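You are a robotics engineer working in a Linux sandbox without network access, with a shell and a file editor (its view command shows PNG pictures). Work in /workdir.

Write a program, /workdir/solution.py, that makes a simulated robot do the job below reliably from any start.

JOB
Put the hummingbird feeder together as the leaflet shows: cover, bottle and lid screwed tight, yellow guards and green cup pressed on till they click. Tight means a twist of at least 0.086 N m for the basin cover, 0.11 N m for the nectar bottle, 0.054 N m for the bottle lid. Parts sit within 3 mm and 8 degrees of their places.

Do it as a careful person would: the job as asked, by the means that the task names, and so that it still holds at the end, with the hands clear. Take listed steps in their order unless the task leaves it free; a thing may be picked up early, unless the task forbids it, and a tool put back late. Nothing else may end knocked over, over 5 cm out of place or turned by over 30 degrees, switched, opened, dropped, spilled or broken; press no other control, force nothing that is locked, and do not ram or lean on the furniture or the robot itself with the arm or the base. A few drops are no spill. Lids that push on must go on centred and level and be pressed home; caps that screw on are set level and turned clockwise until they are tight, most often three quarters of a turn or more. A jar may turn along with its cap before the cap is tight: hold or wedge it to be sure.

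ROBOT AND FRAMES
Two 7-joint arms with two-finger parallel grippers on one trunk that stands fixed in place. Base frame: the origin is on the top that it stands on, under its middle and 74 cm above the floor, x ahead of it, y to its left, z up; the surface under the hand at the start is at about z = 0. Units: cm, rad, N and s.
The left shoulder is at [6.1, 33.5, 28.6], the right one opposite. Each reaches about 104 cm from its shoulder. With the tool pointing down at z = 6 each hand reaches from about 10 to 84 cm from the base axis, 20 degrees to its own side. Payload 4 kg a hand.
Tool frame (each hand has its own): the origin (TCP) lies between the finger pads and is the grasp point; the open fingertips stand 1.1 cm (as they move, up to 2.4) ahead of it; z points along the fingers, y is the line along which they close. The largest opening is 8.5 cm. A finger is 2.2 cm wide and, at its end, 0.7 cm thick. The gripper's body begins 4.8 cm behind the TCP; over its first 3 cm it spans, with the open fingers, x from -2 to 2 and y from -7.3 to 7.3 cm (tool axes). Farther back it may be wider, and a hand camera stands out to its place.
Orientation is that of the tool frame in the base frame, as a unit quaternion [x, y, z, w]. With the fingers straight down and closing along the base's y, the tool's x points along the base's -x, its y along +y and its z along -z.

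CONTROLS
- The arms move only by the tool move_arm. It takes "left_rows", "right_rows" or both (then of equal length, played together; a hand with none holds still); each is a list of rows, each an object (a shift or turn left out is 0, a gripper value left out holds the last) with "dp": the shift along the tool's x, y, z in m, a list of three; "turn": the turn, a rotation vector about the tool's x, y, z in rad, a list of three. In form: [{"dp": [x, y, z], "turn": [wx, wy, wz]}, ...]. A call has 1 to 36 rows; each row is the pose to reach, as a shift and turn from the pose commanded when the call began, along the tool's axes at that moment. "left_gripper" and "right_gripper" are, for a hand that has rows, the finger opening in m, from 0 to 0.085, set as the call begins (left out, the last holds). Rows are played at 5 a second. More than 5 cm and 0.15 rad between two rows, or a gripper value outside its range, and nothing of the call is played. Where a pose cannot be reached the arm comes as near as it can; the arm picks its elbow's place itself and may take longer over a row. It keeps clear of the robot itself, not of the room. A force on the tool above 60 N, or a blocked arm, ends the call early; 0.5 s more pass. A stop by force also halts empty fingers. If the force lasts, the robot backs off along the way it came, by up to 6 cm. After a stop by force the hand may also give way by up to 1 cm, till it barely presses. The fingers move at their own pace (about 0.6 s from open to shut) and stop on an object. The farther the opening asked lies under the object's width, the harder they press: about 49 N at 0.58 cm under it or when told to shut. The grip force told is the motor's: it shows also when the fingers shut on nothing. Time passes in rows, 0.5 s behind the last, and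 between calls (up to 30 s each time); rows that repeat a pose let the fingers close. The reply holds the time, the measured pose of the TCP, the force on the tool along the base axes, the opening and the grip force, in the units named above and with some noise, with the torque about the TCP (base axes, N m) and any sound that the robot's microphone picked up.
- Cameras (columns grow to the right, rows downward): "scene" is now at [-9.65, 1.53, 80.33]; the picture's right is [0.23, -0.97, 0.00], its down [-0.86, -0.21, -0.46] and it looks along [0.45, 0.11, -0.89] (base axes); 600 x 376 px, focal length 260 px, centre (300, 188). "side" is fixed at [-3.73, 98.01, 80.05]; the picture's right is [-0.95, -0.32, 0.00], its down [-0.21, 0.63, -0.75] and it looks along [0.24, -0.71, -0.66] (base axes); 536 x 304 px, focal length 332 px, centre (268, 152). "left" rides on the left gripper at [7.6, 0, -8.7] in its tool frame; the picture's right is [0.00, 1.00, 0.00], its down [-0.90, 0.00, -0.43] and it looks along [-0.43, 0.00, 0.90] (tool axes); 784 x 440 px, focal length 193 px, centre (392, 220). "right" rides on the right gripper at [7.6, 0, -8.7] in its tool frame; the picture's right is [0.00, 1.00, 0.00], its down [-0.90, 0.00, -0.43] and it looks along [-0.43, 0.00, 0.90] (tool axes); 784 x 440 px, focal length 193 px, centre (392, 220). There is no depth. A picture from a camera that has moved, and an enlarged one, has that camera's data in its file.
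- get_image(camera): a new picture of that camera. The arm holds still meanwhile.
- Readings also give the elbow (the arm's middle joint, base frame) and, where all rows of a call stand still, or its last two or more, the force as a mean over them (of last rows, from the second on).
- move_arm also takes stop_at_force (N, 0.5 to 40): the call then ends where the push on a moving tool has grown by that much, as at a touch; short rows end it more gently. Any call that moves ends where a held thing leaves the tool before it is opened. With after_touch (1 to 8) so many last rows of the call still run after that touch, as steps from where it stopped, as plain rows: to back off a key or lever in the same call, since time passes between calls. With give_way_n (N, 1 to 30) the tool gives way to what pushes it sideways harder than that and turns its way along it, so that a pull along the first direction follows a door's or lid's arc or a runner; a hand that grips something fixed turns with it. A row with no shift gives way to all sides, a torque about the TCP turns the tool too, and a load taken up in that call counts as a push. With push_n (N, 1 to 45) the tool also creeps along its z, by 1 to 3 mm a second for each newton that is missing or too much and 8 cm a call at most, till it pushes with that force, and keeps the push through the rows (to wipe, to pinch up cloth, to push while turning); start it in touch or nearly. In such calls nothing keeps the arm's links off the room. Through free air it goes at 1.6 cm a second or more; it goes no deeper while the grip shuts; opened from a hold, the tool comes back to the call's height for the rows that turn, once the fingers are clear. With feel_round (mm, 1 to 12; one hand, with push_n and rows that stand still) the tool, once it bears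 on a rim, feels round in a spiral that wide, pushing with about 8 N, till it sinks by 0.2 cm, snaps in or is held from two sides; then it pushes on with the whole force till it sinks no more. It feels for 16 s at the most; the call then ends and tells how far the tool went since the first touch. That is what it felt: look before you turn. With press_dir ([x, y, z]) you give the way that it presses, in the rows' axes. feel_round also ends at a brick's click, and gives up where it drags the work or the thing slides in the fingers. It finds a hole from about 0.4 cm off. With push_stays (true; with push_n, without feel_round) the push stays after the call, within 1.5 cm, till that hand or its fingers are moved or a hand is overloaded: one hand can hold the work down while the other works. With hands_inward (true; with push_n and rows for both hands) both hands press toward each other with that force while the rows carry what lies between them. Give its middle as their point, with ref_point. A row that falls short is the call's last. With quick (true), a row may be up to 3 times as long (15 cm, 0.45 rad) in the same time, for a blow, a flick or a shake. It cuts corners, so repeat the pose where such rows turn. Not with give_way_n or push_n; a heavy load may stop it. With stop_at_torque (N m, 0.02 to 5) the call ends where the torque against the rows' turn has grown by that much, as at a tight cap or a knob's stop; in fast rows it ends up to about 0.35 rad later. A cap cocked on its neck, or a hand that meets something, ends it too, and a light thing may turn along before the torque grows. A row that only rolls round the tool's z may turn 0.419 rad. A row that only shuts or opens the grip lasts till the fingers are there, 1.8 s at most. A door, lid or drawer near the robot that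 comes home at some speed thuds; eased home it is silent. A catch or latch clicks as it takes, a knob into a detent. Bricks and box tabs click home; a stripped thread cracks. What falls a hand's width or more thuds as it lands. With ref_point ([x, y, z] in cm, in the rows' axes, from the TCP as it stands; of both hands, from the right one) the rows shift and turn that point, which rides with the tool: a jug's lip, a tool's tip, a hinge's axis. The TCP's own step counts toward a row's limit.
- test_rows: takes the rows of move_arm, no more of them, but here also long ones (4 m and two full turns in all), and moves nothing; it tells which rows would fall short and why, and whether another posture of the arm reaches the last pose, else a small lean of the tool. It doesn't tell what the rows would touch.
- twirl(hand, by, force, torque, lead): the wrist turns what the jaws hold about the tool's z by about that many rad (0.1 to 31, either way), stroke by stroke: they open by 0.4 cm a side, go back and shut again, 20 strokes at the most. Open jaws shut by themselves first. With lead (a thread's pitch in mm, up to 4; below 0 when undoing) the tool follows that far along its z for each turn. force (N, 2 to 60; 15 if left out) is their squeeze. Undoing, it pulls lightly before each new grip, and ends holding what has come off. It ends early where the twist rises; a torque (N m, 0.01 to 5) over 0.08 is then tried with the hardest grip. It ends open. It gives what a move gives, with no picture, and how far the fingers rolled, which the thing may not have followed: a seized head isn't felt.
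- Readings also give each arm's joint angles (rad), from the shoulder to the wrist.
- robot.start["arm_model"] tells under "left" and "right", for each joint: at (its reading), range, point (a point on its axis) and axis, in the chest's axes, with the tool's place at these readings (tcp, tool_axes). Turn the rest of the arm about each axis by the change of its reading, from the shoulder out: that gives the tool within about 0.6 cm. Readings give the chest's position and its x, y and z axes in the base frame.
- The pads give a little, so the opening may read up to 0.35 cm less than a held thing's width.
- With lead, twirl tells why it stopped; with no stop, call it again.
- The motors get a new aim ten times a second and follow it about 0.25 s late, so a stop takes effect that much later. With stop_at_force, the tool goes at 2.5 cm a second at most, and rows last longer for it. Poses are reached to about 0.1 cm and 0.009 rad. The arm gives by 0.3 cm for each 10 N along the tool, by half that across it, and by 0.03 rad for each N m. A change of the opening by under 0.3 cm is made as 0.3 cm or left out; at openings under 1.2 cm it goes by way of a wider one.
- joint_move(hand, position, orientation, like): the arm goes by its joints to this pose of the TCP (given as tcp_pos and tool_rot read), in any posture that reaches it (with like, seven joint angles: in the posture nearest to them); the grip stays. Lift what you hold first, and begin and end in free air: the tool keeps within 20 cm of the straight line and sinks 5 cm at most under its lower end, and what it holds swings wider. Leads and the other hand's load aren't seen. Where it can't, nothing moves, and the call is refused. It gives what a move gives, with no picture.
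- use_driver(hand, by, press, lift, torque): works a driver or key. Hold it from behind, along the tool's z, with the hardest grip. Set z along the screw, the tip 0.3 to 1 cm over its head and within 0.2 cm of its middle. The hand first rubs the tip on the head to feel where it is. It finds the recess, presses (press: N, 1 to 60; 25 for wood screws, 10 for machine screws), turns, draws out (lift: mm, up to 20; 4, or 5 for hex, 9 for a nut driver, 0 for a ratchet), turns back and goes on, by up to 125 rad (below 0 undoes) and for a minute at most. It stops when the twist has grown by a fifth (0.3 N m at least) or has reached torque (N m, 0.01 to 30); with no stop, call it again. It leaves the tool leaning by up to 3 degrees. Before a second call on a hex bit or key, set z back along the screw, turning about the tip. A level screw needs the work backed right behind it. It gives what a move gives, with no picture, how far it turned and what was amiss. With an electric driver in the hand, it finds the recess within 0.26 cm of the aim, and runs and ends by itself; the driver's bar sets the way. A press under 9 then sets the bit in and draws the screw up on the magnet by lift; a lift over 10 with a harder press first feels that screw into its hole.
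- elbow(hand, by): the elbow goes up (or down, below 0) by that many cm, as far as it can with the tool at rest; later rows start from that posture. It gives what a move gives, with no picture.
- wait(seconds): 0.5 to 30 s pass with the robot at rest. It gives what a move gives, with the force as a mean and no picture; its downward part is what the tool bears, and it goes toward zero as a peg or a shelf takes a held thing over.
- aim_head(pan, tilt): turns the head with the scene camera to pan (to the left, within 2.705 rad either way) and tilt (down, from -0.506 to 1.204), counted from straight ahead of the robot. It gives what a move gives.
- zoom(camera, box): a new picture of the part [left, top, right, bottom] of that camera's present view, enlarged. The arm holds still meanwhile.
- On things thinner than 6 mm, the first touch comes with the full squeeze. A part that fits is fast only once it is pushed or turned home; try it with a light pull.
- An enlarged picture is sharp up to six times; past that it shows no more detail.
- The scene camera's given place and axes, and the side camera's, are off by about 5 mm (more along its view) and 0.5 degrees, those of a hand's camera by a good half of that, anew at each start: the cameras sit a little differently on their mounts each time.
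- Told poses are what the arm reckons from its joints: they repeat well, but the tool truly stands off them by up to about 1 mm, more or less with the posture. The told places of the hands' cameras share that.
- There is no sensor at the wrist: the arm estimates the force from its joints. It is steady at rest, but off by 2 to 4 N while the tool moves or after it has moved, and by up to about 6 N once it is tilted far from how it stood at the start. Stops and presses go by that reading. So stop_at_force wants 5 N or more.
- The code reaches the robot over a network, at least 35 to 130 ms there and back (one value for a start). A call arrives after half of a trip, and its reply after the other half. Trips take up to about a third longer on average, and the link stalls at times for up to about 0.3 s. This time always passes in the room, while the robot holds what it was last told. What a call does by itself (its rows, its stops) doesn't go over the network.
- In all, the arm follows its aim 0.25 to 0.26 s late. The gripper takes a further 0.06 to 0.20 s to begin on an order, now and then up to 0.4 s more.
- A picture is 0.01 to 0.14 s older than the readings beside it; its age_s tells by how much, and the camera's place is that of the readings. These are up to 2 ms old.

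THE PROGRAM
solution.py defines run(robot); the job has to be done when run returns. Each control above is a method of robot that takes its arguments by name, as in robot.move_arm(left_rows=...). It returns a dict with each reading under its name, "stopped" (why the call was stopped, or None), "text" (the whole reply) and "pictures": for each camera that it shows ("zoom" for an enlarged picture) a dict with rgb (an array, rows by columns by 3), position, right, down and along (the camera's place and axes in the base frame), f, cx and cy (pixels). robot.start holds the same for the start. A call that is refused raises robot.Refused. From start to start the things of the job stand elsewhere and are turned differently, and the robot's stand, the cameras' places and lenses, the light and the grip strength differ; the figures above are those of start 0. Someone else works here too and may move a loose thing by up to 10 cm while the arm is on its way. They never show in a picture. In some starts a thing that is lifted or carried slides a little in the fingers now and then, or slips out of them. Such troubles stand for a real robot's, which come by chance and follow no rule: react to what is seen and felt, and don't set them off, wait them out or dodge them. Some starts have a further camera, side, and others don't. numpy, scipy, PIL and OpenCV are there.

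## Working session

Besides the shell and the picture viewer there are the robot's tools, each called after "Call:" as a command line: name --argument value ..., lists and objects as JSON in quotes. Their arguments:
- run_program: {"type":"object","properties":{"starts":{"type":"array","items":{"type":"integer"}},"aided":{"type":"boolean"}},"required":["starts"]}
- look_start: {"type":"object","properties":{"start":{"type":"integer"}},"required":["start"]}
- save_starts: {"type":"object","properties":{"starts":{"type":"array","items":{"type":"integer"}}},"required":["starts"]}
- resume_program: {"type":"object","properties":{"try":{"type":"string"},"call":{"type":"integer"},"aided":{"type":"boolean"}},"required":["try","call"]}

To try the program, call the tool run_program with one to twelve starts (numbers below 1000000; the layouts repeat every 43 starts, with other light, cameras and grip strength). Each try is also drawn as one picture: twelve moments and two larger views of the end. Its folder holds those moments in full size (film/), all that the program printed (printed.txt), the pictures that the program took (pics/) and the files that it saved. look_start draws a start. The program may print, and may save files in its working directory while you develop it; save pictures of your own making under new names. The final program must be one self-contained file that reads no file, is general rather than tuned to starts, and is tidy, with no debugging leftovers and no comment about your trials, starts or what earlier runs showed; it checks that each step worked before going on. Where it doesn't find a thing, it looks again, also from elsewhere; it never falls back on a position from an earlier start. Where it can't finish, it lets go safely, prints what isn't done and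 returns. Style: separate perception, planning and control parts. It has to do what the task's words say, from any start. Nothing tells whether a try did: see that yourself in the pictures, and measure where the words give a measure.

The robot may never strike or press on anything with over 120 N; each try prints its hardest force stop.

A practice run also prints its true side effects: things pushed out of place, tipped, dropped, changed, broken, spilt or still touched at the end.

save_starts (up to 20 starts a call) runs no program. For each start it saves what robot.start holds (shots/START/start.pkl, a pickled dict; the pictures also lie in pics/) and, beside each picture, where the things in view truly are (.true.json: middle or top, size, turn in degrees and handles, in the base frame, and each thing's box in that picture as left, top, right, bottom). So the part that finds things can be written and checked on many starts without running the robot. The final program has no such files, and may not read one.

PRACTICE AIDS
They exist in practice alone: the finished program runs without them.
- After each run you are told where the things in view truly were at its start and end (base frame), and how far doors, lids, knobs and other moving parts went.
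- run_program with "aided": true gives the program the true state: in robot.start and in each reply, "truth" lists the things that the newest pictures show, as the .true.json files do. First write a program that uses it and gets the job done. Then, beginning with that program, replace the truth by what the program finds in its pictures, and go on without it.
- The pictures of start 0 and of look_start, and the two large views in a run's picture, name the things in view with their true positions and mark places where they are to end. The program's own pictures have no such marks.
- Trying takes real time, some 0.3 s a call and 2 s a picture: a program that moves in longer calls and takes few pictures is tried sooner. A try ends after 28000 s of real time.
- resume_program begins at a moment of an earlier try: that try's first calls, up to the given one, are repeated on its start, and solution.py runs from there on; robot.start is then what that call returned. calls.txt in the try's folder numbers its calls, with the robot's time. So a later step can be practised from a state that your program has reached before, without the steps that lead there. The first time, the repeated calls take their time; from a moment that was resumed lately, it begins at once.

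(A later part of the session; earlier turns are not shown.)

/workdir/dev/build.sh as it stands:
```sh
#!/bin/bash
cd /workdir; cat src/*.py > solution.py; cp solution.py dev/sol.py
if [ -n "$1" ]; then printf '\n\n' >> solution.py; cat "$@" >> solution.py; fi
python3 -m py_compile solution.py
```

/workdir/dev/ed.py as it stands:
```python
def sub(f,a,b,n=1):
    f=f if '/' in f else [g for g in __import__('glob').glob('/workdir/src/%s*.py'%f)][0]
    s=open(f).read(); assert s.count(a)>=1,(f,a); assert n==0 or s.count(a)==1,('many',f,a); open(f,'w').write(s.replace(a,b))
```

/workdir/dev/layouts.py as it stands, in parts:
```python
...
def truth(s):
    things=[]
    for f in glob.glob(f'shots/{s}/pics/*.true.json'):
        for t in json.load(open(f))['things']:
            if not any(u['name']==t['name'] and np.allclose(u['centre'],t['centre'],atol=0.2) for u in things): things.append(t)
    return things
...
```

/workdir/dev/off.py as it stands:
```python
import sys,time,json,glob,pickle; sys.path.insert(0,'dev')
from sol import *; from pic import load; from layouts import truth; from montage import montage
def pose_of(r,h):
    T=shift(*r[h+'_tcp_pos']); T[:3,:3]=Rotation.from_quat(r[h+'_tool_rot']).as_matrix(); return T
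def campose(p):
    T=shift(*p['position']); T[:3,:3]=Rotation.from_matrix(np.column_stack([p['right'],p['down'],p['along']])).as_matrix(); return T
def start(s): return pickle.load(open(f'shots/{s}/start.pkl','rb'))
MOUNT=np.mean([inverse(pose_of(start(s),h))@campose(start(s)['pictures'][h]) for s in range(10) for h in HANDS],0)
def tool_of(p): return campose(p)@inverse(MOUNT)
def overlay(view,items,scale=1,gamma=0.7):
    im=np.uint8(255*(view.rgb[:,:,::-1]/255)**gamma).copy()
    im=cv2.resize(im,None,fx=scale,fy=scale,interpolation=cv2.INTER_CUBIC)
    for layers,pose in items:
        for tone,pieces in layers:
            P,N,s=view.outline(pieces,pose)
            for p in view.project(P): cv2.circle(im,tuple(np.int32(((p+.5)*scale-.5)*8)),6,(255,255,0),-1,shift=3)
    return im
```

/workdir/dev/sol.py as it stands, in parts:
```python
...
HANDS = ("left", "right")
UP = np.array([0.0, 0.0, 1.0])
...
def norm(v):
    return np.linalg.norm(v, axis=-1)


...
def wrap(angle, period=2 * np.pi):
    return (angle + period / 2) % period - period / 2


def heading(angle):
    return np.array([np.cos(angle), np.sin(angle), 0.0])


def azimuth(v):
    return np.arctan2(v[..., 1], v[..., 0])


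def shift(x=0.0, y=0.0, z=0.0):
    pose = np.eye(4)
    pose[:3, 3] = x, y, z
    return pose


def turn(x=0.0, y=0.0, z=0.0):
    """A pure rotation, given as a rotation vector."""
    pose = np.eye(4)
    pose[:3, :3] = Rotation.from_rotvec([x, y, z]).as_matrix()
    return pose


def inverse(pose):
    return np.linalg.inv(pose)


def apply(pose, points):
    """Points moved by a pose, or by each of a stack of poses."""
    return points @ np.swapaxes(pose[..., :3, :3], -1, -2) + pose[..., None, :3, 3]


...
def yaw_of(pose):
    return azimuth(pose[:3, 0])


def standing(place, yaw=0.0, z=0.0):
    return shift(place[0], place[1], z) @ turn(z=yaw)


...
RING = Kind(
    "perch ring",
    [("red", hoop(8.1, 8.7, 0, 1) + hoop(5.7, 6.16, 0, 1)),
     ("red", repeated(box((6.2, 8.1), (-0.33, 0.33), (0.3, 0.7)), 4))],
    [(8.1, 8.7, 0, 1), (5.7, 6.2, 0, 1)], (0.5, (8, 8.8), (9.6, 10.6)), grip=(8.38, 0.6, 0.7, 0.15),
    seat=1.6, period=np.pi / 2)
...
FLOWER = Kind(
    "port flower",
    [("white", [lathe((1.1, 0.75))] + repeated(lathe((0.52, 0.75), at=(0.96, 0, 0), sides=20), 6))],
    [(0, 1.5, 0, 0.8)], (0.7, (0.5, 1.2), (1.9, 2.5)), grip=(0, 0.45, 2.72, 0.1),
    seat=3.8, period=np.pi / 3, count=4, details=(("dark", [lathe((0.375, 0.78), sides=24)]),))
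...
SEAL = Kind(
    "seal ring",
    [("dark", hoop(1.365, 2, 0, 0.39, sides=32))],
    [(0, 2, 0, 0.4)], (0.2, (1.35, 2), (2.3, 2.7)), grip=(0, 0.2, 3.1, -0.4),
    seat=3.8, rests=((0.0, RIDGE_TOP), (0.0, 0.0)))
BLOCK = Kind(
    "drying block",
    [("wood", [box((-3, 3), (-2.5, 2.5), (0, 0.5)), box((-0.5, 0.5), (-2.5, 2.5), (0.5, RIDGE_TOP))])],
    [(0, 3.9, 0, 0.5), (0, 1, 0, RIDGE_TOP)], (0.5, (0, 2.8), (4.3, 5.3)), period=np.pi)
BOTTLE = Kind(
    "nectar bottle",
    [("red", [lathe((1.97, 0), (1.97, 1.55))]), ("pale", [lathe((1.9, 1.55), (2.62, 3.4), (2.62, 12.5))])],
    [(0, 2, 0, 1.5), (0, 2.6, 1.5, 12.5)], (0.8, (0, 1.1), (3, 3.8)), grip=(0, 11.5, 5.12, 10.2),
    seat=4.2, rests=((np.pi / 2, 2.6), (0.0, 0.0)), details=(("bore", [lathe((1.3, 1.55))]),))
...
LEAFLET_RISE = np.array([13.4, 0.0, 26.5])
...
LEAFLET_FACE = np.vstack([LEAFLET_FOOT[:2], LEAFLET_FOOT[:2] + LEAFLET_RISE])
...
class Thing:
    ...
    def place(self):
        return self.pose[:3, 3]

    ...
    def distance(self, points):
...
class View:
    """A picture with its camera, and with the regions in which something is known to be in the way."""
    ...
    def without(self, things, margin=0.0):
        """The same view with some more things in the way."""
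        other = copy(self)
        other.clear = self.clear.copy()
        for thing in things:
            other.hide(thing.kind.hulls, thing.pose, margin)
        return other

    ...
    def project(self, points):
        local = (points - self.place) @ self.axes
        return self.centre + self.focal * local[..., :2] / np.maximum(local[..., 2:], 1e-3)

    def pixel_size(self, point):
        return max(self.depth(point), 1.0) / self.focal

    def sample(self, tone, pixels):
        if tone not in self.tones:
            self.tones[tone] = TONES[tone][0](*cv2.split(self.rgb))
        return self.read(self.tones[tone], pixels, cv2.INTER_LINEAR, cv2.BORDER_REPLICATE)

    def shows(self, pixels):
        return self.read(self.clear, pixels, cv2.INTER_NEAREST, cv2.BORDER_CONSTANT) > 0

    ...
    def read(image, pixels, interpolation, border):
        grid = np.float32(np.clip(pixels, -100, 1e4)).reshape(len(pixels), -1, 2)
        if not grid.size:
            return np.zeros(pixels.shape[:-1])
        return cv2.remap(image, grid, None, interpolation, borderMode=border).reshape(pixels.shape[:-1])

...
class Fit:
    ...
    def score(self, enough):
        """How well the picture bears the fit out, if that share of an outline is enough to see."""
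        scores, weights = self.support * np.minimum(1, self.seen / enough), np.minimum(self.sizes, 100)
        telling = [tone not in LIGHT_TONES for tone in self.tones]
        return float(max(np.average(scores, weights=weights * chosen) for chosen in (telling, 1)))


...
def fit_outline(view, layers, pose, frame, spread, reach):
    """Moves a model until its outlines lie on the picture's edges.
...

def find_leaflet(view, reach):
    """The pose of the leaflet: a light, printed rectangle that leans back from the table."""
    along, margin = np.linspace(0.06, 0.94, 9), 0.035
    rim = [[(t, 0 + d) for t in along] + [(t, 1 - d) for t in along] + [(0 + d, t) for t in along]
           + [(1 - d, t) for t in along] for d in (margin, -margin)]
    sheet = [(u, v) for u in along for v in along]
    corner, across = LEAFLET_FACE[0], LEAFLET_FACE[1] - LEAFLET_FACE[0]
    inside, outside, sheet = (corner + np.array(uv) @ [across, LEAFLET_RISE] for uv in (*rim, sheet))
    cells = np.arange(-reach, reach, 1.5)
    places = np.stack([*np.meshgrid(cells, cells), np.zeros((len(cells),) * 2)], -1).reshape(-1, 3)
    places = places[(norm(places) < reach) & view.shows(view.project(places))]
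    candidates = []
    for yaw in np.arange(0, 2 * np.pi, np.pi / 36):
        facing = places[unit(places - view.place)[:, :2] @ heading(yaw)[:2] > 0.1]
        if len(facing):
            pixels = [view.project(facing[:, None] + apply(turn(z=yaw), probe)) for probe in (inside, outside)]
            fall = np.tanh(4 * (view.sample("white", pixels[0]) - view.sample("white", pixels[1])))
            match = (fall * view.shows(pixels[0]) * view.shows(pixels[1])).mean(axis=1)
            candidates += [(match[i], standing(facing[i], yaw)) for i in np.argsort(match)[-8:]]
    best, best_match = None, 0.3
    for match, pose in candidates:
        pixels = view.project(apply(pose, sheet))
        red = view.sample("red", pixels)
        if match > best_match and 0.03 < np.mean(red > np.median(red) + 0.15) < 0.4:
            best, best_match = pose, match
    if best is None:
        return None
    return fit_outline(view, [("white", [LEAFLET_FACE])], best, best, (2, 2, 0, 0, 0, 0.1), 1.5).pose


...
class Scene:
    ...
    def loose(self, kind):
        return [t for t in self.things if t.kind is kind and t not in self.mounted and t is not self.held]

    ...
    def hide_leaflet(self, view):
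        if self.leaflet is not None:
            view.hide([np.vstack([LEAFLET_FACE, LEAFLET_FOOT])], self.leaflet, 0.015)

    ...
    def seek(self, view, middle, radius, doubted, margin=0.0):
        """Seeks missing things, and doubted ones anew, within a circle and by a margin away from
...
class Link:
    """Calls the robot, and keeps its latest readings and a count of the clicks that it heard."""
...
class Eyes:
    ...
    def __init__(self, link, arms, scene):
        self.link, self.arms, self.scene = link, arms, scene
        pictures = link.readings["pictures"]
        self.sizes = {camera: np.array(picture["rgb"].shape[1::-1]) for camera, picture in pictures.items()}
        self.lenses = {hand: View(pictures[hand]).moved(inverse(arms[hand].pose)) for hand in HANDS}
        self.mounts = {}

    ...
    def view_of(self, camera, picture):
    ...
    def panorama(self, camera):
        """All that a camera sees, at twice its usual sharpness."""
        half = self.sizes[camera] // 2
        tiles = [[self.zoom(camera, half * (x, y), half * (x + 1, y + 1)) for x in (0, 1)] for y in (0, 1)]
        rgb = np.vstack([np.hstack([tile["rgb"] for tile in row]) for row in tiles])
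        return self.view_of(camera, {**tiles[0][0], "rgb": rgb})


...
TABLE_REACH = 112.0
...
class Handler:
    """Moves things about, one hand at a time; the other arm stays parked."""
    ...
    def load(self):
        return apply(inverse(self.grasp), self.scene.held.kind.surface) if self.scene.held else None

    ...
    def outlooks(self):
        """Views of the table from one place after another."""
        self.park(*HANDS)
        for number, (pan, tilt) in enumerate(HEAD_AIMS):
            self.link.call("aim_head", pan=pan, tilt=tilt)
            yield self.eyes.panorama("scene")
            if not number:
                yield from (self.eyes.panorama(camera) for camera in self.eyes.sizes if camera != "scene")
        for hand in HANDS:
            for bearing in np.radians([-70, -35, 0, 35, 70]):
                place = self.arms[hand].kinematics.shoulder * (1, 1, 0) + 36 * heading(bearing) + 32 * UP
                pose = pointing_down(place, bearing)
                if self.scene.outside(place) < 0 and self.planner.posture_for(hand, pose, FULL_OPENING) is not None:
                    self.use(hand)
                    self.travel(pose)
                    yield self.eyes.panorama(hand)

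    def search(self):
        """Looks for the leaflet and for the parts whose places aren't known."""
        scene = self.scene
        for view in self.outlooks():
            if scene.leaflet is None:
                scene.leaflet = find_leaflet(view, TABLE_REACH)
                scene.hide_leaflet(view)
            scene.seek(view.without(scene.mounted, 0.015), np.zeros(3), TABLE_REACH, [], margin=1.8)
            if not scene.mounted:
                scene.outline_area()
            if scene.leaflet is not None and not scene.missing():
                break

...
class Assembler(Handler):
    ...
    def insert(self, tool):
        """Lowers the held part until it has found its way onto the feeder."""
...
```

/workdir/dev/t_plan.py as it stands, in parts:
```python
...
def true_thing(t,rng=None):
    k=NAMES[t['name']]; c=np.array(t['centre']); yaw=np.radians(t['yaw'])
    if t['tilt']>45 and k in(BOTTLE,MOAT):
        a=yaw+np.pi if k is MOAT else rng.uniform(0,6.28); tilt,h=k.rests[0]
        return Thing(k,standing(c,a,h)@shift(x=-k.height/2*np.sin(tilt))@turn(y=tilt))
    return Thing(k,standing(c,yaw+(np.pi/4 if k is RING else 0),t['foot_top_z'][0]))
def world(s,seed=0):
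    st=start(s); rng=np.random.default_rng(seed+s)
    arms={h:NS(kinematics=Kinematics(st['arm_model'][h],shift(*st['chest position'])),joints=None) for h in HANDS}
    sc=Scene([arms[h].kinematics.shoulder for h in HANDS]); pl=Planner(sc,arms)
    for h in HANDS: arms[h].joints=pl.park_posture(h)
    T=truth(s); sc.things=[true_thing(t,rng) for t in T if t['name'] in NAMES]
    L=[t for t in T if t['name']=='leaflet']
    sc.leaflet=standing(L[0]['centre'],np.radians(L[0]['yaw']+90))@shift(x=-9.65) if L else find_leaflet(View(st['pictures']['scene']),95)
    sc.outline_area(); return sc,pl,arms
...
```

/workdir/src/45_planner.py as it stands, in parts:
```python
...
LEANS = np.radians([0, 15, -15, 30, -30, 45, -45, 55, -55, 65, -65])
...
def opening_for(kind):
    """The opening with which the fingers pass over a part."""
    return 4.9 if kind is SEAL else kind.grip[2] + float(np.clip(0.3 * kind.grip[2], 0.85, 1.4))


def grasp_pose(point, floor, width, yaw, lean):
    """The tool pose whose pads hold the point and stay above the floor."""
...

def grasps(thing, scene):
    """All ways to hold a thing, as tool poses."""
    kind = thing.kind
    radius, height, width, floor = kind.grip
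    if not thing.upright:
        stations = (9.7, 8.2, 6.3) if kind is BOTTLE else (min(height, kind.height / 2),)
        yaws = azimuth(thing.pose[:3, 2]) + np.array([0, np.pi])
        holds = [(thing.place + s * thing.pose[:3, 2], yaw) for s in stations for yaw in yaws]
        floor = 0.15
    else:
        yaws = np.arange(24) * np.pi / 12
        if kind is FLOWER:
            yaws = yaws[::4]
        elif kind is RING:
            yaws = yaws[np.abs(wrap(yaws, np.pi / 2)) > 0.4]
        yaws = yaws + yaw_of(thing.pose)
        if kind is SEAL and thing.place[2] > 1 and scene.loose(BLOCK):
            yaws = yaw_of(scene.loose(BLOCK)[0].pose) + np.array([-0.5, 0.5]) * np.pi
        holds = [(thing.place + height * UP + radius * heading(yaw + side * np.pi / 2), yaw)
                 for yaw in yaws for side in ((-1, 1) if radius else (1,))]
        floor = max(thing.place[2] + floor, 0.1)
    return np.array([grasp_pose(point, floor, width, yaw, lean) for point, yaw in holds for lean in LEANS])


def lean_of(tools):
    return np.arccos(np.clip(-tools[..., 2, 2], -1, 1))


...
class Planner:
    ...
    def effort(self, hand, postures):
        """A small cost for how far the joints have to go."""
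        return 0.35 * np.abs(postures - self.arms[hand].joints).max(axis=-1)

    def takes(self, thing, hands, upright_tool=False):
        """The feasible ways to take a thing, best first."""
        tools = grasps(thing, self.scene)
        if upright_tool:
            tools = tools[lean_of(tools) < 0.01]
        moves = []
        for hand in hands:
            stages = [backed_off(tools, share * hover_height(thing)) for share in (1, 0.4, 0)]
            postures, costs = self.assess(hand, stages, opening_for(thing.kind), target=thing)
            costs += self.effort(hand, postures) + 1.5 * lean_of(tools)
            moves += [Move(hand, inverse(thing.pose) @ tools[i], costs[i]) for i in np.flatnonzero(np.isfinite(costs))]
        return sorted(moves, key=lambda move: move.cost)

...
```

```bash
cd /workdir && cat > /tmp/e.py <<'E'
import sys; sys.path.insert(0,'dev')
from ed import sub
s=open('src/30_vision.py').read()
a=s.index('def find_leaflet(')
s=s[:a]+'''def leaflet_match(view, places, yaw):
    """How much the view shows a light rectangle with red print on it, if the leaflet stands at those places."""
    steps, margin = np.linspace(0.06, 0.94, 7), 0.035
    corner, sides = LEAFLET_FACE[0], [LEAFLET_FACE[1] - LEAFLET_FACE[0], LEAFLET_RISE]

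    def pixels(spots, at):
        return view.project(at[:, None] + apply(turn(z=yaw), corner + np.array(spots) @ sides))

    inside, outside = (pixels([spot for t in steps for spot in ((t, d), (t, 1 - d), (d, t), (1 - d, t))], places)
                       for d in (margin, -margin))
    fall = np.tanh(4 * (view.sample("white", inside) - view.sample("white", outside)))
    match = (fall * view.shows(inside) * view.shows(outside)).mean(axis=1)
    likely = np.flatnonzero(match > 0.1)
    if len(likely):
        red = view.sample("red", pixels([(u, v) for u in steps for v in steps], places[likely]))
        printed = np.mean(red > np.median(red, axis=1, keepdims=True) + 0.1, axis=1)
        match[likely] *= np.clip(printed / 0.06, 0.3, 1)
    normal = np.cross(*sides) @ turn(z=yaw)[:3, :3].T
    return match * ((places - view.place) @ normal > 0)


def find_leaflet(views, reach):
    """The pose of the leaflet that all views together bear out best, or None."""
    cells = np.arange(-reach, reach, 1.5)
    places = np.stack([*np.meshgrid(cells, cells), np.zeros((len(cells),) * 2)], -1).reshape(-1, 3)
    places = places[(norm(places) < reach) & (places[:, 0] > -reach / 4)]
    yaws = np.arange(0, 2 * np.pi, np.pi / 36)
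    matches = np.array([sum(leaflet_match(view, places, yaw) for view in views) for yaw in yaws])
    if matches.max() < 0.6:
        return None
    row, column = np.unravel_index(np.argmax(matches), matches.shape)
    pose = standing(places[column], yaws[row])
    fits = [fit_outline(view, [("white", [LEAFLET_FACE])], pose, pose, (1, 1, 0, 0, 0, 0.05), 1.5) for view in views]
    return max(fits, key=lambda fit: fit.score(1)).pose


'''
open('src/30_vision.py','w').write(s)
sub('55','''        """Views of the table from one place after another."""''','''        """Sets of views of the table, from one place after another."""''')
sub('55','''            yield self.eyes.panorama("scene")
            if not number:
                yield from (self.eyes.panorama(camera) for camera in self.eyes.sizes if camera != "scene")
''','''            yield [self.eyes.panorama(camera) for camera in self.eyes.sizes if camera == "scene" or not number]
''')
sub('55','''                    yield self.eyes.panorama(hand)
''','''                    yield [self.eyes.panorama(hand)]
''')
sub('55','''        scene = self.scene
        for view in self.outlooks():
            if scene.leaflet is None:
                scene.leaflet = find_leaflet(view, TABLE_REACH)
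                scene.hide_leaflet(view)
            scene.seek(view.without(scene.mounted, 0.015), np.zeros(3), TABLE_REACH, [], margin=1.8)
''','''        scene, earlier = self.scene, []
        for views in self.outlooks():
            if scene.leaflet is None:
                earlier += views
                scene.leaflet = find_leaflet(earlier, TABLE_REACH)
            for view in sorted(views, key=lambda view: view.pixel_size(scene.middle)):
                scene.hide_leaflet(view)
                scene.seek(view.without(scene.mounted, 0.015), np.zeros(3), TABLE_REACH, [], margin=1.8)
''')
sub('55','for view in sorted(views, key=lambda view: view.pixel_size(scene.middle)):','for view in views:')
sub('50','''        self.sizes = {camera: np.array(picture["rgb"].shape[1::-1]) for camera, picture in pictures.items()}
''','''        self.sizes = {camera: np.array(pictures[camera]["rgb"].shape[1::-1])
                      for camera in ("scene", *HANDS, "side") if camera in pictures}
''')
E
python3 /tmp/e.py && dev/build.sh && cat > dev/t_leaf.py <<'E'
import sys; sys.path.insert(0,'dev')
from off import *
import sol
from types import SimpleNamespace as NS
def handler(s):
    link=Link(NS(start=start(s))); return Handler(link)
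if __name__=='__main__':
  lm=sol.leaflet_match; L={}
  for s in range(int(sys.argv[1]),int(sys.argv[2])):
    H=handler(s); out='%d'%s; t0=time.time()
    t=[t for t in truth(s) if t['name']=='leaflet']
    V=[H.eyes.view_of(c,H.link.readings['pictures'][c]) for c in H.eyes.sizes]
    for vs in (V,V[:3]):
        p=find_leaflet(vs,112)
        if p is None: out+=' | none'; continue
        out+=' | '+' '.join('%.2f'%lm(v,p[None,:3,3],yaw_of(p))[0] for v in vs)
        if t:
            T=standing(t[0]['centre'],np.radians(t[0]['yaw']+90))@shift(x=-9.65); e=inverse(T)@p
            out+=' err %.1f %d'%(norm(e[:2,3]),round(np.degrees(yaw_of(e))))
        else: out+=' at %s %d'%(p[:2,3].round(),round(np.degrees(yaw_of(p))))
        if len(vs)==4: L[s]=p; np.save('shots/%d/leaflet.npy'%s,p)
    print(out,'%.0fs'%(time.time()-t0),flush=True)
E
(OMP_NUM_THREADS=1 timeout 570 python3 dev/t_leaf.py 0 22 > /tmp/p1.txt 2>&1 & OMP_NUM_THREADS=1 timeout 570 python3 dev/t_leaf.py 22 43 > /tmp/p2.txt 2>&1; wait); cat /tmp/p1.txt /tmp/p2.txt
```

```text
0 | 0.26 0.14 0.12 0.56 err 1.3 -1 | 0.47 0.31 0.24 err 1.4 0 21s
1 | 0.41 0.55 0.39 0.72 err 0.5 0 | 0.35 0.51 0.17 err 0.3 -2 19s
2 | 0.72 0.41 0.26 0.21 err 0.5 -1 | 0.72 0.60 0.26 err 0.5 0 19s
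3 | 0.07 0.21 0.12 0.71 err 0.4 1 | 0.25 0.25 0.22 err 0.9 -3 19s
4 | 0.27 0.37 0.08 0.88 err 0.3 1 | 0.17 0.22 0.10 err 1.4 1 18s
5 | 0.40 0.37 0.17 0.41 at [54. 38.] -1 | 0.40 0.37 0.17 at [54. 38.] -1 18s
6 | 0.31 0.57 0.42 0.78 at [51. 35.] -2 | 0.52 0.62 0.44 at [51. 34.] -2 18s
7 | 0.48 0.60 0.48 0.74 err 0.4 0 | 0.48 0.39 0.48 err 1.0 0 18s
8 | 0.21 0.40 0.05 0.64 at [70. 29.] -52 | 0.35 0.32 0.04 at [71. 29.] -49 17s
9 | 0.30 0.38 0.37 0.77 err 0.4 0 | 0.30 0.38 0.38 err 0.5 -1 16s
10 | 0.49 0.22 0.23 0.40 at [ 75. -18.] -88 | 0.46 0.34 0.22 at [ 75. -19.] -88 17s
11 | 0.01 0.26 0.15 0.22 err 2.2 -4 | 0.07 0.35 0.23 err 0.6 -3 17s
12 | 0.10 0.64 0.19 0.45 err 0.5 0 | 0.07 0.64 0.20 err 1.0 3 18s
13 | 0.38 0.56 0.47 0.64 err 1.0 1 | 0.52 0.44 0.23 err 0.8 3 19s
14 | 0.21 0.27 0.13 0.73 err 1.2 1 | 0.61 0.08 0.16 err 1.5 0 18s
15 | 0.00 0.25 0.03 0.77 err 1.2 0 | 0.00 0.45 0.45 err 1.0 -1 18s
16 | 0.44 0.52 0.38 0.63 err 0.4 0 | 0.44 0.52 0.38 err 0.6 0 19s
17 | 0.15 0.28 0.09 0.86 err 1.2 0 | 0.19 0.35 0.09 err 1.3 -2 19s
18 | 0.29 0.52 0.42 0.67 err 0.5 0 | 0.39 0.48 0.50 err 0.4 0 19s
19 | 0.42 0.30 0.28 0.65 at [ 66. -23.] -90 | 0.59 0.30 0.28 at [ 65. -23.] -91 21s
20 | 0.73 0.37 0.09 0.72 err 1.0 0 | 0.71 0.67 0.41 err 0.3 0 21s
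21 | 0.62 0.13 -0.03 0.22 err 1.5 0 | 0.62 0.13 -0.03 err 1.5 0 19s
22 | 0.08 0.32 0.19 0.73 at [ 69. -22.] -91 | 0.17 0.32 0.13 at [ 68. -22.] -91 20s
23 | 0.17 0.27 0.21 0.82 err 0.3 0 | 0.29 0.28 0.21 err 0.4 0 18s
24 | 0.56 0.48 0.23 0.35 at [64. 17.] -45 | 0.58 0.48 0.21 at [64. 17.] -45 18s
25 | 0.13 0.16 0.00 0.76 err 0.6 -1 | none 19s
26 | 0.50 0.19 0.10 0.61 err 0.5 0 | 0.38 0.27 0.11 err 0.4 0 17s
27 | 0.42 0.12 0.38 0.77 at [ 79. -18.] -93 | 0.42 0.21 0.40 at [ 78. -18.] -93 16s
28 | 0.60 0.54 0.42 0.71 err 0.8 0 | 0.68 0.39 0.09 err 0.5 1 18s
29 | 0.48 0.58 0.07 0.14 err 0.9 0 | 0.48 0.58 0.08 err 1.0 0 18s
30 | 0.76 0.44 0.26 0.72 err 0.8 0 | 0.76 0.44 0.26 err 0.8 0 17s
31 | 0.60 0.30 0.39 0.73 err 0.9 0 | 0.60 0.31 0.30 err 0.9 0 17s
32 | 0.71 0.14 0.07 0.43 err 1.7 1 | 0.71 0.14 0.07 err 1.7 1 16s
33 | 0.39 0.47 0.42 0.83 at [54. 41.] 0 | 0.39 0.49 0.42 at [54. 41.] 0 17s
34 | 0.28 0.24 0.24 0.84 at [64. 19.] -45 | 0.30 0.21 0.32 at [63. 18.] -45 18s
35 | 0.39 0.59 0.12 0.51 err 0.5 0 | 0.42 0.36 0.31 err 0.8 0 19s
36 | 0.64 0.21 0.05 -0.04 err 1.2 -2 | 0.64 0.21 0.05 err 1.2 -2 20s
37 | 0.48 0.19 0.07 0.82 at [ 80. -16.] -93 | 0.29 0.27 0.07 at [ 80. -17.] -93 20s
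38 | 0.02 0.43 0.27 0.60 err 1.3 0 | -0.06 0.42 0.34 err 0.6 -2 19s
39 | 0.30 0.57 0.05 0.59 at [50. 48.] -9 | 0.25 0.23 -0.02 at [50. 48.] -10 19s
40 | 0.41 0.11 0.23 0.83 at [ 78. -20.] -89 | none 18s
41 | 0.00 0.32 0.06 0.59 at [ 74. -23.] -87 | none 20s
42 | 0.01 0.25 0.05 0.62 err 1.7 0 | 0.14 0.31 0.23 err 0.6 -3 19s
```

```bash
cd /workdir && cat > /tmp/e.py <<'E'
import sys; sys.path.insert(0,'dev')
from ed import sub
s=open('src/45_planner.py').read()
a=s.index('def grasps('); b=s.index('def lean_of(')
s=s[:a]+'''def upright_grasps(thing, scene):
    kind = thing.kind
    radius, height, width, floor = kind.grip
    yaws = np.arange(24) * np.pi / 12
    if kind is FLOWER:
        yaws = yaws[::4]
    elif kind is RING:
        yaws = yaws[np.abs(wrap(yaws, np.pi / 2)) > 0.4]
    yaws = yaws + yaw_of(thing.pose)
    if kind is SEAL and thing.place[2] > 1 and scene.loose(BLOCK):
        yaws = yaw_of(scene.loose(BLOCK)[0].pose) + np.array([-0.5, 0.5]) * np.pi
    return [grasp_pose(thing.place + height * UP + radius * heading(yaw + side * np.pi / 2),
                       max(thing.place[2] + floor, 0.1), width, yaw, lean)
            for yaw in yaws for side in ((-1, 1) if radius else (1,)) for lean in LEANS]


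def lying_grasps(thing):
    """The fingers close across the axis; round a thick part they may also be rolled to one side."""
    kind, axis = thing.kind, thing.pose[:3, 2]
    _, height, width, _ = kind.grip
    tools = []
    for station in (9.7, 8.2, 6.3) if kind is BOTTLE else (min(height, kind.height / 2),):
        point = thing.place + station * axis
        for roll in (0.0, -0.3, 0.3) if width > 4 else (0.0,):
            floor = point[2] - kind.radius + 0.15 + (opening_for(kind) / 2 + 0.9) * abs(roll)
            rolled = shift(*point) @ turn(*roll * axis) @ shift(*-point)
            tools += [rolled @ grasp_pose(point, floor, width, azimuth(axis) + yaw, lean)
                      for yaw in (0, np.pi) for lean in LEANS]
    return tools


def grasps(thing, scene):
    """All ways to hold a thing, as tool poses."""
    return np.array(upright_grasps(thing, scene) if thing.upright else lying_grasps(thing))


'''+s[b:]
s=s.replace("floor = point[2] - kind.radius + 0.15 + (","floor = max(point[2] - kind.radius, 0) + 0.15 + (")
s=s.replace("costs += self.effort(hand, postures) + 1.5 * lean_of(tools)\n","costs += self.effort(hand, postures) + 1.5 * lean_of(tools) + 8 * np.abs(tools[:, 2, 1])\n")
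open('src/45_planner.py','w').write(s)
sub('dev/t_plan.py',"if L else find_leaflet(View(st['pictures']['scene']),95)","if L else np.load('shots/%d/leaflet.npy'%s)")
sub('dev/t_plan.py',"    L=[t for t in T","""    B=sc.loose(BOTTLE)[0]
    while min(B.distance(apply(t.pose,t.kind.surface)).min() for t in sc.things if t is not B)<1.5: B.pose=true_thing([t for t in T if t['name']==BOTTLE.name][0],rng).pose
    L=[t for t in T""")
E
python3 /tmp/e.py && dev/build.sh && (OMP_NUM_THREADS=1 timeout 550 python3 dev/t_plan.py $(seq 0 21) > /tmp/p1.txt 2>&1 & OMP_NUM_THREADS=1 timeout 550 python3 dev/t_plan.py $(seq 22 42) > /tmp/p2.txt 2>&1; wait); cat /tmp/p1.txt /tmp/p2.txt | grep -E '^(5|22|24|41) |FAIL|STUCK|NO|Error' | cut -c1-230
```

```text
5 site [34. 21.]  lr room 13.6| guard:r30>30(4) bottle:r15>75(5) moat:l17>17(6)l30>51(5) 6s
22 site [28. 10.] moved lr room 11.4| cover:r45>45(3) flower:l15>15(2) bottle:l45>45(4) moat:l45>36(3) 5s
24 site [ 32. -16.] moved lr room 11.0| bottle:l23>75(8) moat:r45>36(3) 3s
41 site [60. -8.]  r room 12.0| ring:l0>0(3) cover:r45>45(4) bottle:l45>45(4) moat:l30>51(5) 5s
```

```bash
cd /workdir && dev/build.sh dev/log.py
```

```text
(no output)
```

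Call:
run_program --starts '[1,3,5,8,22,34]' --aided true

```text
start 1: the program ran to its end; ended at 122 s after 131 calls; force stops 0; side effects: none; picture: runs/050_start1/film.png
truly, at the start (base frame, cm): feeder basin middle [18.5, 26.9, 1.7], turned -90.0 degrees; perch ring middle [30.0, 46.5, 0.5], turned 177.0 degrees; port flower middle [15.8, -11.4, 0.4], turned 163.0 degrees; port flower middle [34.7, 31.3, 0.4], turned 170.0 degrees; port flower middle [29.4, 20.1, 0.4], turned -73.0 degrees; port flower middle [35.6, 20.8, 0.4], turned -107.0 degrees; seal ring middle [43.1, 15.9, 1.5], turned -85.0 degrees; basin cover middle [20.5, 72.0, 1.5], turned 7.0 degrees; bee guard middle [17.0, 15.7, 0.7], turned -97.0 degrees; bee guard middle [34.7, -24.5, 0.7], turned -31.0 degrees; bee guard middle [34.1, 15.0, 0.7], turned 42.0 degrees; bee guard middle [35.5, -15.6, 0.7], turned 68.0 degrees; nectar bottle middle [25.9, -15.4, 2.6], turned 157.0 degrees; bottle lid middle [31.4, 0.6, 1.2], turned -135.0 degrees; ant moat middle [52.3, -3.9, 2.4], turned -120.0 degrees; leaflet middle [55.2, 50.6, 13.3], turned -98.0 degrees
truly, at the end (base frame, cm): feeder basin middle [18.5, 26.9, 1.7], turned -90.0 degrees; perch ring middle [30.0, 46.5, 0.5], turned 177.0 degrees; port flower middle [15.8, -11.4, 0.4], turned 163.0 degrees; port flower middle [34.7, 31.3, 0.4], turned 170.0 degrees; port flower middle [29.4, 20.1, 0.4], turned -73.0 degrees; port flower middle [35.6, 20.8, 0.4], turned -107.0 degrees; seal ring middle [43.1, 15.9, 1.5], turned -85.0 degrees; basin cover middle [20.5, 72.0, 1.5], turned 7.0 degrees; bee guard middle [34.7, -24.5, 0.7], turned -31.0 degrees; bee guard middle [34.1, 15.0, 0.7], turned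 42.0 degrees; bee guard middle [35.5, -15.6, 0.7], turned 68.0 degrees; nectar bottle middle [25.9, -15.4, 2.6], turned 157.0 degrees; bottle lid middle [31.4, 0.6, 1.2], turned -135.0 degrees; ant moat middle [52.3, -3.9, 2.4], turned -120.0 degrees
                                                                                   
                                                                                                                                                      
                                                                                                                                                      
                                                                                                                                                      
                                                                                                                                                      
                                                                                                                                                      
                                                                                                                                                      
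                                                                                                                                                      
                                                                                                                                                      
                                                                                                                                                      
                                                                                                                                                      
                                                                                                                                                      
                                                                                                                                                      
                                                                                                                                                      
                                                                                                                                                      
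TROUBLES ['25 the feeder basin is not where it was', '46 the feeder basin is not where it was', '67 the feeder basin is not where it was', '88 the feeder basin is not where it was', '109 the feeder basin is not where it was', '130 the feeder basin is not where it was']
END calls 131 t 121.8 mounted 0

start 3: the program ran to its end; ended at 264 s after 146 calls; force stops 0; side effects: feeder cover is still touched; picture: runs/050_start3/film.png
truly, at the start (base frame, cm): feeder basin middle [51.8, 1.4, 1.7], turned 178.0 degrees; perch ring middle [76.6, 10.1, 0.5], turned -103.0 degrees; port flower middle [42.8, 11.5, 0.4], turned 3.0 degrees; port flower middle [31.6, -7.6, 0.4], turned 50.0 degrees; port flower middle [14.2, -23.3, 0.4], turned 161.0 degrees; port flower middle [26.8, 21.2, 0.4], turned -142.0 degrees; seal ring middle [40.1, -6.9, 1.5], turned -173.0 degrees; basin cover middle [95.7, -7.9, 1.5], turned -94.0 degrees; bee guard middle [37.6, 17.3, 0.7], turned -78.0 degrees; bee guard middle [50.1, 15.8, 0.7], turned -171.0 degrees; bee guard middle [60.6, 7.9, 0.7], turned 77.0 degrees; nectar bottle middle [11.7, 3.4, 2.6], turned 50.0 degrees; bottle lid middle [63.8, -15.9, 1.2], turned -166.0 degrees; ant moat middle [36.5, 1.7, 2.4], turned -144.0 degrees; drying block middle [40.1, -6.9, 0.7], turned -173.0 degrees; leaflet middle [73.5, -32.1, 13.3], turned 179.0 degrees
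truly, at the end (base frame, cm): feeder basin middle [40.0, -24.0, 3.6], turned -5.0 degrees; perch ring middle [40.0, -24.0, 4.0], turned 30.0 degrees; port flower middle [42.8, 11.5, 0.4], turned 3.0 degrees; port flower middle [31.6, -7.6, 0.4], turned 50.0 degrees; port flower middle [14.2, -23.3, 0.4], turned 161.0 degrees; port flower middle [26.8, 21.2, 0.4], turned -142.0 degrees; seal ring middle [40.1, -6.9, 1.5], turned -173.0 degrees; basin cover middle [40.0, -24.0, 6.4], turned -180.0 degrees; bee guard middle [37.6, 17.3, 0.7], turned -78.0 degrees; bee guard middle [50.1, 15.8, 0.7], turned -171.0 degrees; bee guard middle [60.6, 7.9, 0.7], turned 77.0 degrees; bee guard middle [13.7, -11.7, 0.7], turned -50.0 degrees; nectar bottle middle [11.7, 3.4, 2.6], turned 50.0 degrees; bottle lid middle [63.8, -15.9, 1.2], turned -166.0 degrees; ant moat middle [36.5, 1.7, 2.4], turned -144.0 degrees; drying block middle [40.1, -6.9, 0.7], turned -173.0 degrees
                                                                           
                                                                                                                                                      
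                                                                                                                                                      
                                                                                                                                                      
                                                                                                                                                      
                                                                                                                                                      
                                                                                                                                                      
                                                                                                                                                      
                                                                                                                                                      
                                                                                                                                                      
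                                                                                                                                                      
                                                                                                                                                      
                                                                                                                                                      
TROUBLES ["83 the basin cover doesn't find its way onto the feeder", '87 the feeder is not where it was', '94 something is in the way of the basin cover', '98 the feeder is not where it was', '105 something is in the way of the basin cover', '109 the feeder is not where it was', '116 something is in the way of the basin cover', '122 something is in the way of the basin cover', '128 something is in the way of the basin cover', '134 something is in the way of the basin cover', '140 something is in the way of the basin cover', '146 something is in the way of the basin cover']
END calls 146 t 263.5 mounted 2

start 5: the program ran to its end; ended at 117 s after 137 calls; force stops 0; side effects: none; picture: runs/050_start5/film.png
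truly, at the start (base frame, cm): feeder basin middle [34.4, 21.0, 1.7], turned 149.0 degrees; perch ring middle [36.4, 45.2, 0.5], turned 117.0 degrees; port flower middle [28.0, -0.4, 0.4], turned -55.0 degrees; port flower middle [19.2, -23.6, 0.4], turned 61.0 degrees; port flower middle [30.9, 6.3, 0.4], turned -83.0 degrees; port flower middle [18.6, -0.4, 0.4], turned -172.0 degrees; seal ring middle [39.6, 2.4, 1.5], turned -95.0 degrees; basin cover middle [32.9, 67.2, 1.5], turned 29.0 degrees; bee guard middle [13.7, 30.2, 0.7], turned 51.0 degrees; bee guard middle [13.3, -2.6, 0.7], turned 31.0 degrees; bee guard middle [24.1, 7.0, 0.7], turned 103.0 degrees; bee guard middle [37.7, -28.5, 0.7], turned 166.0 degrees; nectar bottle middle [47.1, -13.6, 2.6], turned 22.0 degrees; bottle lid middle [17.2, 17.9, 1.2], turned -62.0 degrees; ant moat middle [7.0, -8.8, 2.4], turned -146.0 degrees; drying block middle [39.6, 2.4, 0.7], turned -95.0 degrees
truly, at the end (base frame, cm): feeder basin middle [34.4, 21.0, 1.7], turned 149.0 degrees; perch ring middle [36.4, 45.2, 0.5], turned 117.0 degrees; port flower middle [28.0, -0.4, 0.4], turned -55.0 degrees; port flower middle [19.2, -23.6, 0.4], turned 61.0 degrees; port flower middle [30.9, 6.3, 0.4], turned -83.0 degrees; port flower middle [18.6, -0.4, 0.4], turned -172.0 degrees; seal ring middle [39.6, 2.4, 1.5], turned -95.0 degrees; basin cover middle [32.9, 67.2, 1.5], turned 29.0 degrees; bee guard middle [13.7, 30.2, 0.7], turned 51.0 degrees; bee guard middle [13.3, -2.6, 0.7], turned 31.0 degrees; bee guard middle [24.1, 7.0, 0.7], turned 103.0 degrees; bee guard middle [37.7, -28.5, 0.7], turned 166.0 degrees; nectar bottle middle [47.1, -13.6, 2.6], turned 22.0 degrees; bottle lid middle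 [17.2, 17.9, 1.2], turned -62.0 degrees; ant moat middle [7.0, -8.8, 2.4], turned -146.0 degrees
                                                                                   
                                                                                                                                                      
                                                                                                                                                      
                                                                                                                                                      
                                                                                                                                                      
                                                                                                                                                      
                                                                                                                                                      
                                                                                                                                                      
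                                                                                                                                                      
                                                                                                                                                      
                                                                                                                                                      
                                                                                                                                                      
                                                                                                                                                      
                                                                                                                                                      
                                                                                                                                                      
TROUBLES ['31 the feeder basin is not where it was', '52 the feeder basin is not where it was', '73 the feeder basin is not where it was', '94 the feeder basin is not where it was', '115 the feeder basin is not where it was', '136 the feeder basin is not where it was']
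END calls 137 t 116.8 mounted 0

start 8: the program ran to its end; ended at 585 s after 286 calls; force stops 0; side effects: none; picture: runs/050_start8/film.png
truly, at the start (base frame, cm): feeder basin middle [33.2, 29.6, 1.7], turned -50.0 degrees; perch ring middle [49.4, 39.8, 0.5], turned -129.0 degrees; port flower middle [8.6, 7.2, 0.4], turned 10.0 degrees; port flower middle [45.1, -3.4, 0.4], turned 10.0 degrees; port flower middle [21.4, 16.8, 0.4], turned 38.0 degrees; port flower middle [14.5, -5.4, 0.4], turned -48.0 degrees; seal ring middle [39.4, 8.0, 1.5], turned -136.0 degrees; basin cover middle [61.4, 56.2, 1.5], turned -30.0 degrees; bee guard middle [31.9, -20.7, 0.7], turned -145.0 degrees; bee guard middle [32.6, -0.2, 0.7], turned -24.0 degrees; bee guard middle [-3.8, -10.7, 0.7], turned 60.0 degrees; bee guard middle [32.9, 16.9, 0.7], turned 139.0 degrees; nectar bottle middle [24.7, 8.7, 2.6], turned 64.0 degrees; bottle lid middle [24.6, -5.7, 1.2], turned -71.0 degrees; ant moat middle [8.5, -17.2, 2.4], turned -115.0 degrees; drying block middle [39.4, 8.0, 0.7], turned -136.0 degrees
truly, at the end (base frame, cm): feeder basin middle [37.3, 30.6, 1.7], turned -74.0 degrees; perch ring middle [37.3, 30.7, 2.1], turned 110.0 degrees; port flower middle [40.6, 33.5, 4.2], turned 172.0 degrees; port flower middle [40.2, 27.3, 4.2], turned 79.0 degrees; port flower middle [34.0, 27.7, 4.2], turned 21.0 degrees; port flower middle [52.1, 28.0, 0.4], turned -60.0 degrees; seal ring middle [39.4, 8.0, 1.5], turned -136.0 degrees; basin cover middle [37.3, 30.6, 4.0], turned 41.0 degrees; bee guard middle [32.6, -0.2, 0.7], turned -24.0 degrees; bee guard middle [-3.8, -10.7, 0.7], turned 60.0 degrees; bee guard middle [32.9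, 16.9, 0.7], turned 139.0 degrees; nectar bottle middle [24.7, 8.7, 2.6], turned 64.0 degrees; bottle lid middle [24.6, -5.7, 1.2], turned -71.0 degrees; ant moat middle [8.5, -17.2, 2.4], turned -115.0 degrees
                                                                                                                                      
                                                                                                                                                      
                                                                                                                                                      
                                                                                                                                                      
                                                                                                                                                      
                                                                                                                                                      
                                                                                                                                                      
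                                                                                                                                                      
                                                                                                                                                      
                                                                                                                                                      
                                                                                                                                                      
                                                                                                                                                      
                                                                                                                                                      
                                                                                                                                                      
TROUBLES ["198 the port flower doesn't find its way onto the feeder", "208 the port flower doesn't find its way onto the feeder", "231 the port flower doesn't find its way onto the feeder", "242 the port flower doesn't find its way onto the feeder", "267 the port flower doesn't find its way onto the feeder", "277 the port flower doesn't find its way onto the feeder"]
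END calls 286 t 584.6 mounted 6

start 22: the program ran to its end; ended at 620 s after 383 calls; force stops 0; side effects: none; picture: runs/050_start22/film.png
truly, at the start (base frame, cm): feeder basin middle [67.7, 15.3, 1.7], turned -47.0 degrees; perch ring middle [69.9, -5.8, 0.5], turned 168.0 degrees; port flower middle [42.0, 13.9, 0.4], turned -120.0 degrees; port flower middle [16.6, 4.0, 0.4], turned 63.0 degrees; port flower middle [15.5, -20.0, 0.4], turned 88.0 degrees; port flower middle [41.9, -26.3, 0.4], turned 80.0 degrees; seal ring middle [31.5, -4.9, 1.5], turned -148.0 degrees; basin cover middle [94.0, 0.9, 1.5], turned 33.0 degrees; bee guard middle [34.5, -15.0, 0.7], turned 70.0 degrees; bee guard middle [48.6, -11.9, 0.7], turned 31.0 degrees; bee guard middle [34.5, -22.9, 0.7], turned -178.0 degrees; bee guard middle [27.1, 22.5, 0.7], turned 72.0 degrees; nectar bottle middle [26.3, -22.1, 2.6], turned -81.0 degrees; bottle lid middle [47.5, 1.4, 1.2], turned -177.0 degrees; ant moat middle [12.0, -11.3, 2.4], turned 134.0 degrees; drying block middle [31.5, -4.9, 0.7], turned -148.0 degrees
truly, at the end (base frame, cm): feeder basin middle [28.3, 10.0, 1.7], turned -58.0 degrees; perch ring middle [28.4, 9.9, 2.1], turned 124.0 degrees; port flower middle [24.9, 12.6, 4.2], turned -139.0 degrees; port flower middle [31.8, 7.4, 4.2], turned -174.0 degrees; port flower middle [25.7, 6.4, 4.2], turned 173.0 degrees; port flower middle [30.9, 13.5, 4.2], turned -50.0 degrees; seal ring middle [28.3, 9.9, 4.0], turned -88.0 degrees; basin cover middle [28.3, 10.0, 4.0], turned -37.0 degrees; bee guard middle [31.0, 13.5, 5.3], turned 162.0 degrees; bee guard middle [25.7, 6.5, 5.3], turned -87.0 degrees; bee guard middle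 [24.8, 12.6, 5.3], turned 144.0 degrees; bee guard middle [31.8, 7.3, 5.3], turned 92.0 degrees; nectar bottle middle [28.3, -28.2, 2.6], turned 30.0 degrees; bottle lid middle [47.5, 1.4, 1.2], turned -177.0 degrees; ant moat middle [12.0, -11.3, 2.4], turned 134.0 degrees
                                                  
                                                                                                                                                      
                                                                                                                                                      
                                                                                                                                                      
                                                                                                                                                      
                                                                                                                                                      
                                                                                                                                                      
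                                                                                                                                                      
                                                                                                                                                      
                                                                                                                                                      
                                                                                                                                                      
                                                                                                                                                      
                                                                                                                                                      
                                                                                                                                                      
                                                                                                                                                      
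TROUBLES ['125 the port flower slipped out of the fingers', '348 the nectar bottle is not where it was', '369 the right arm was held up', '370 the right arm was held up', '380 the fingers met something on the way to the nectar bottle', '381 the right arm was held up', '382 the right arm was held up']
END calls 383 t 619.7 mounted 12

start 34: the program ran to its end; ended at 225 s after 136 calls; force stops 0; side effects: none; picture: runs/050_start34/film.png
truly, at the start (base frame, cm): feeder basin middle [40.6, 51.3, 1.7], turned -106.0 degrees; perch ring middle [55.7, 30.6, 0.5], turned -63.0 degrees; port flower middle [33.6, 15.1, 0.4], turned -101.0 degrees; port flower middle [33.0, 27.5, 0.4], turned -64.0 degrees; port flower middle [0.5, -9.8, 0.4], turned -176.0 degrees; port flower middle [31.5, 2.4, 0.4], turned 65.0 degrees; seal ring middle [40.3, 2.0, 1.5], turned -121.0 degrees; basin cover middle [65.7, 58.2, 1.5], turned 110.0 degrees; bee guard middle [25.5, 3.4, 0.7], turned 83.0 degrees; bee guard middle [48.9, 8.0, 0.7], turned 19.0 degrees; bee guard middle [38.6, 11.5, 0.7], turned 59.0 degrees; bee guard middle [35.5, 7.5, 0.7], turned 19.0 degrees; nectar bottle middle [5.3, 12.7, 2.6], turned -144.0 degrees; bottle lid middle [45.7, 14.0, 1.2], turned -42.0 degrees; ant moat middle [20.9, -3.0, 2.4], turned 132.0 degrees; drying block middle [40.3, 2.0, 0.7], turned -121.0 degrees
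truly, at the end (base frame, cm): feeder basin middle [40.7, 51.7, 1.7], turned -145.0 degrees; perch ring middle [40.7, 51.7, 2.1], turned -52.0 degrees; port flower middle [42.2, 47.7, 4.2], turned 33.0 degrees; port flower middle [36.6, 50.2, 4.2], turned 65.0 degrees; port flower middle [0.5, -9.8, 0.4], turned -176.0 degrees; port flower middle [44.8, 53.3, 4.2], turned -116.0 degrees; seal ring middle [40.3, 2.0, 1.5], turned -121.0 degrees; basin cover middle [40.7, 51.7, 4.0], turned 111.0 degrees; bee guard middle [25.5, 3.4, 0.7], turned 83.0 degrees; bee guard middle [48.9, 8.0, 0.7], turned 19.0 degrees; bee guard middle [38.6, 11.5, 0.7], turned 59.0 degrees; bee guard middle [35.5, 7.5, 0.7], turned 19.0 degrees; nectar bottle middle [5.3, 12.7, 2.6], turned -144.0 degrees; bottle lid middle [45.7, 14.0, 1.2], turned -42.0 degrees; ant moat middle [20.9, -3.0, 2.4], turned 132.0 degrees
                                                                                                                         
                                                                                                                                                      
                                                                                                                                                      
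                                                                                                                                                      
                                                                                                                                                      
                                                                                                                                                      
                                                                                                                                                      
                                                                                                                                                      
                                                                                                                                                      
                                                                                                                                                      
                                                                                                                                                      
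                                                                                                                                                      
                                                                                                                                                      
                                                                                                                                                      
TROUBLES ['87 the port flower slipped out of the fingers', "135 the port flower can't be brought to the feeder", "135 the port flower can't be brought to the feeder", "135 the port flower can't be brought to the feeder", "135 the port flower can't be brought to the feeder", "135 the port flower can't be brought to the feeder", "135 the port flower can't be brought to the feeder"]
END calls 136 t 225.3 mounted 6
```

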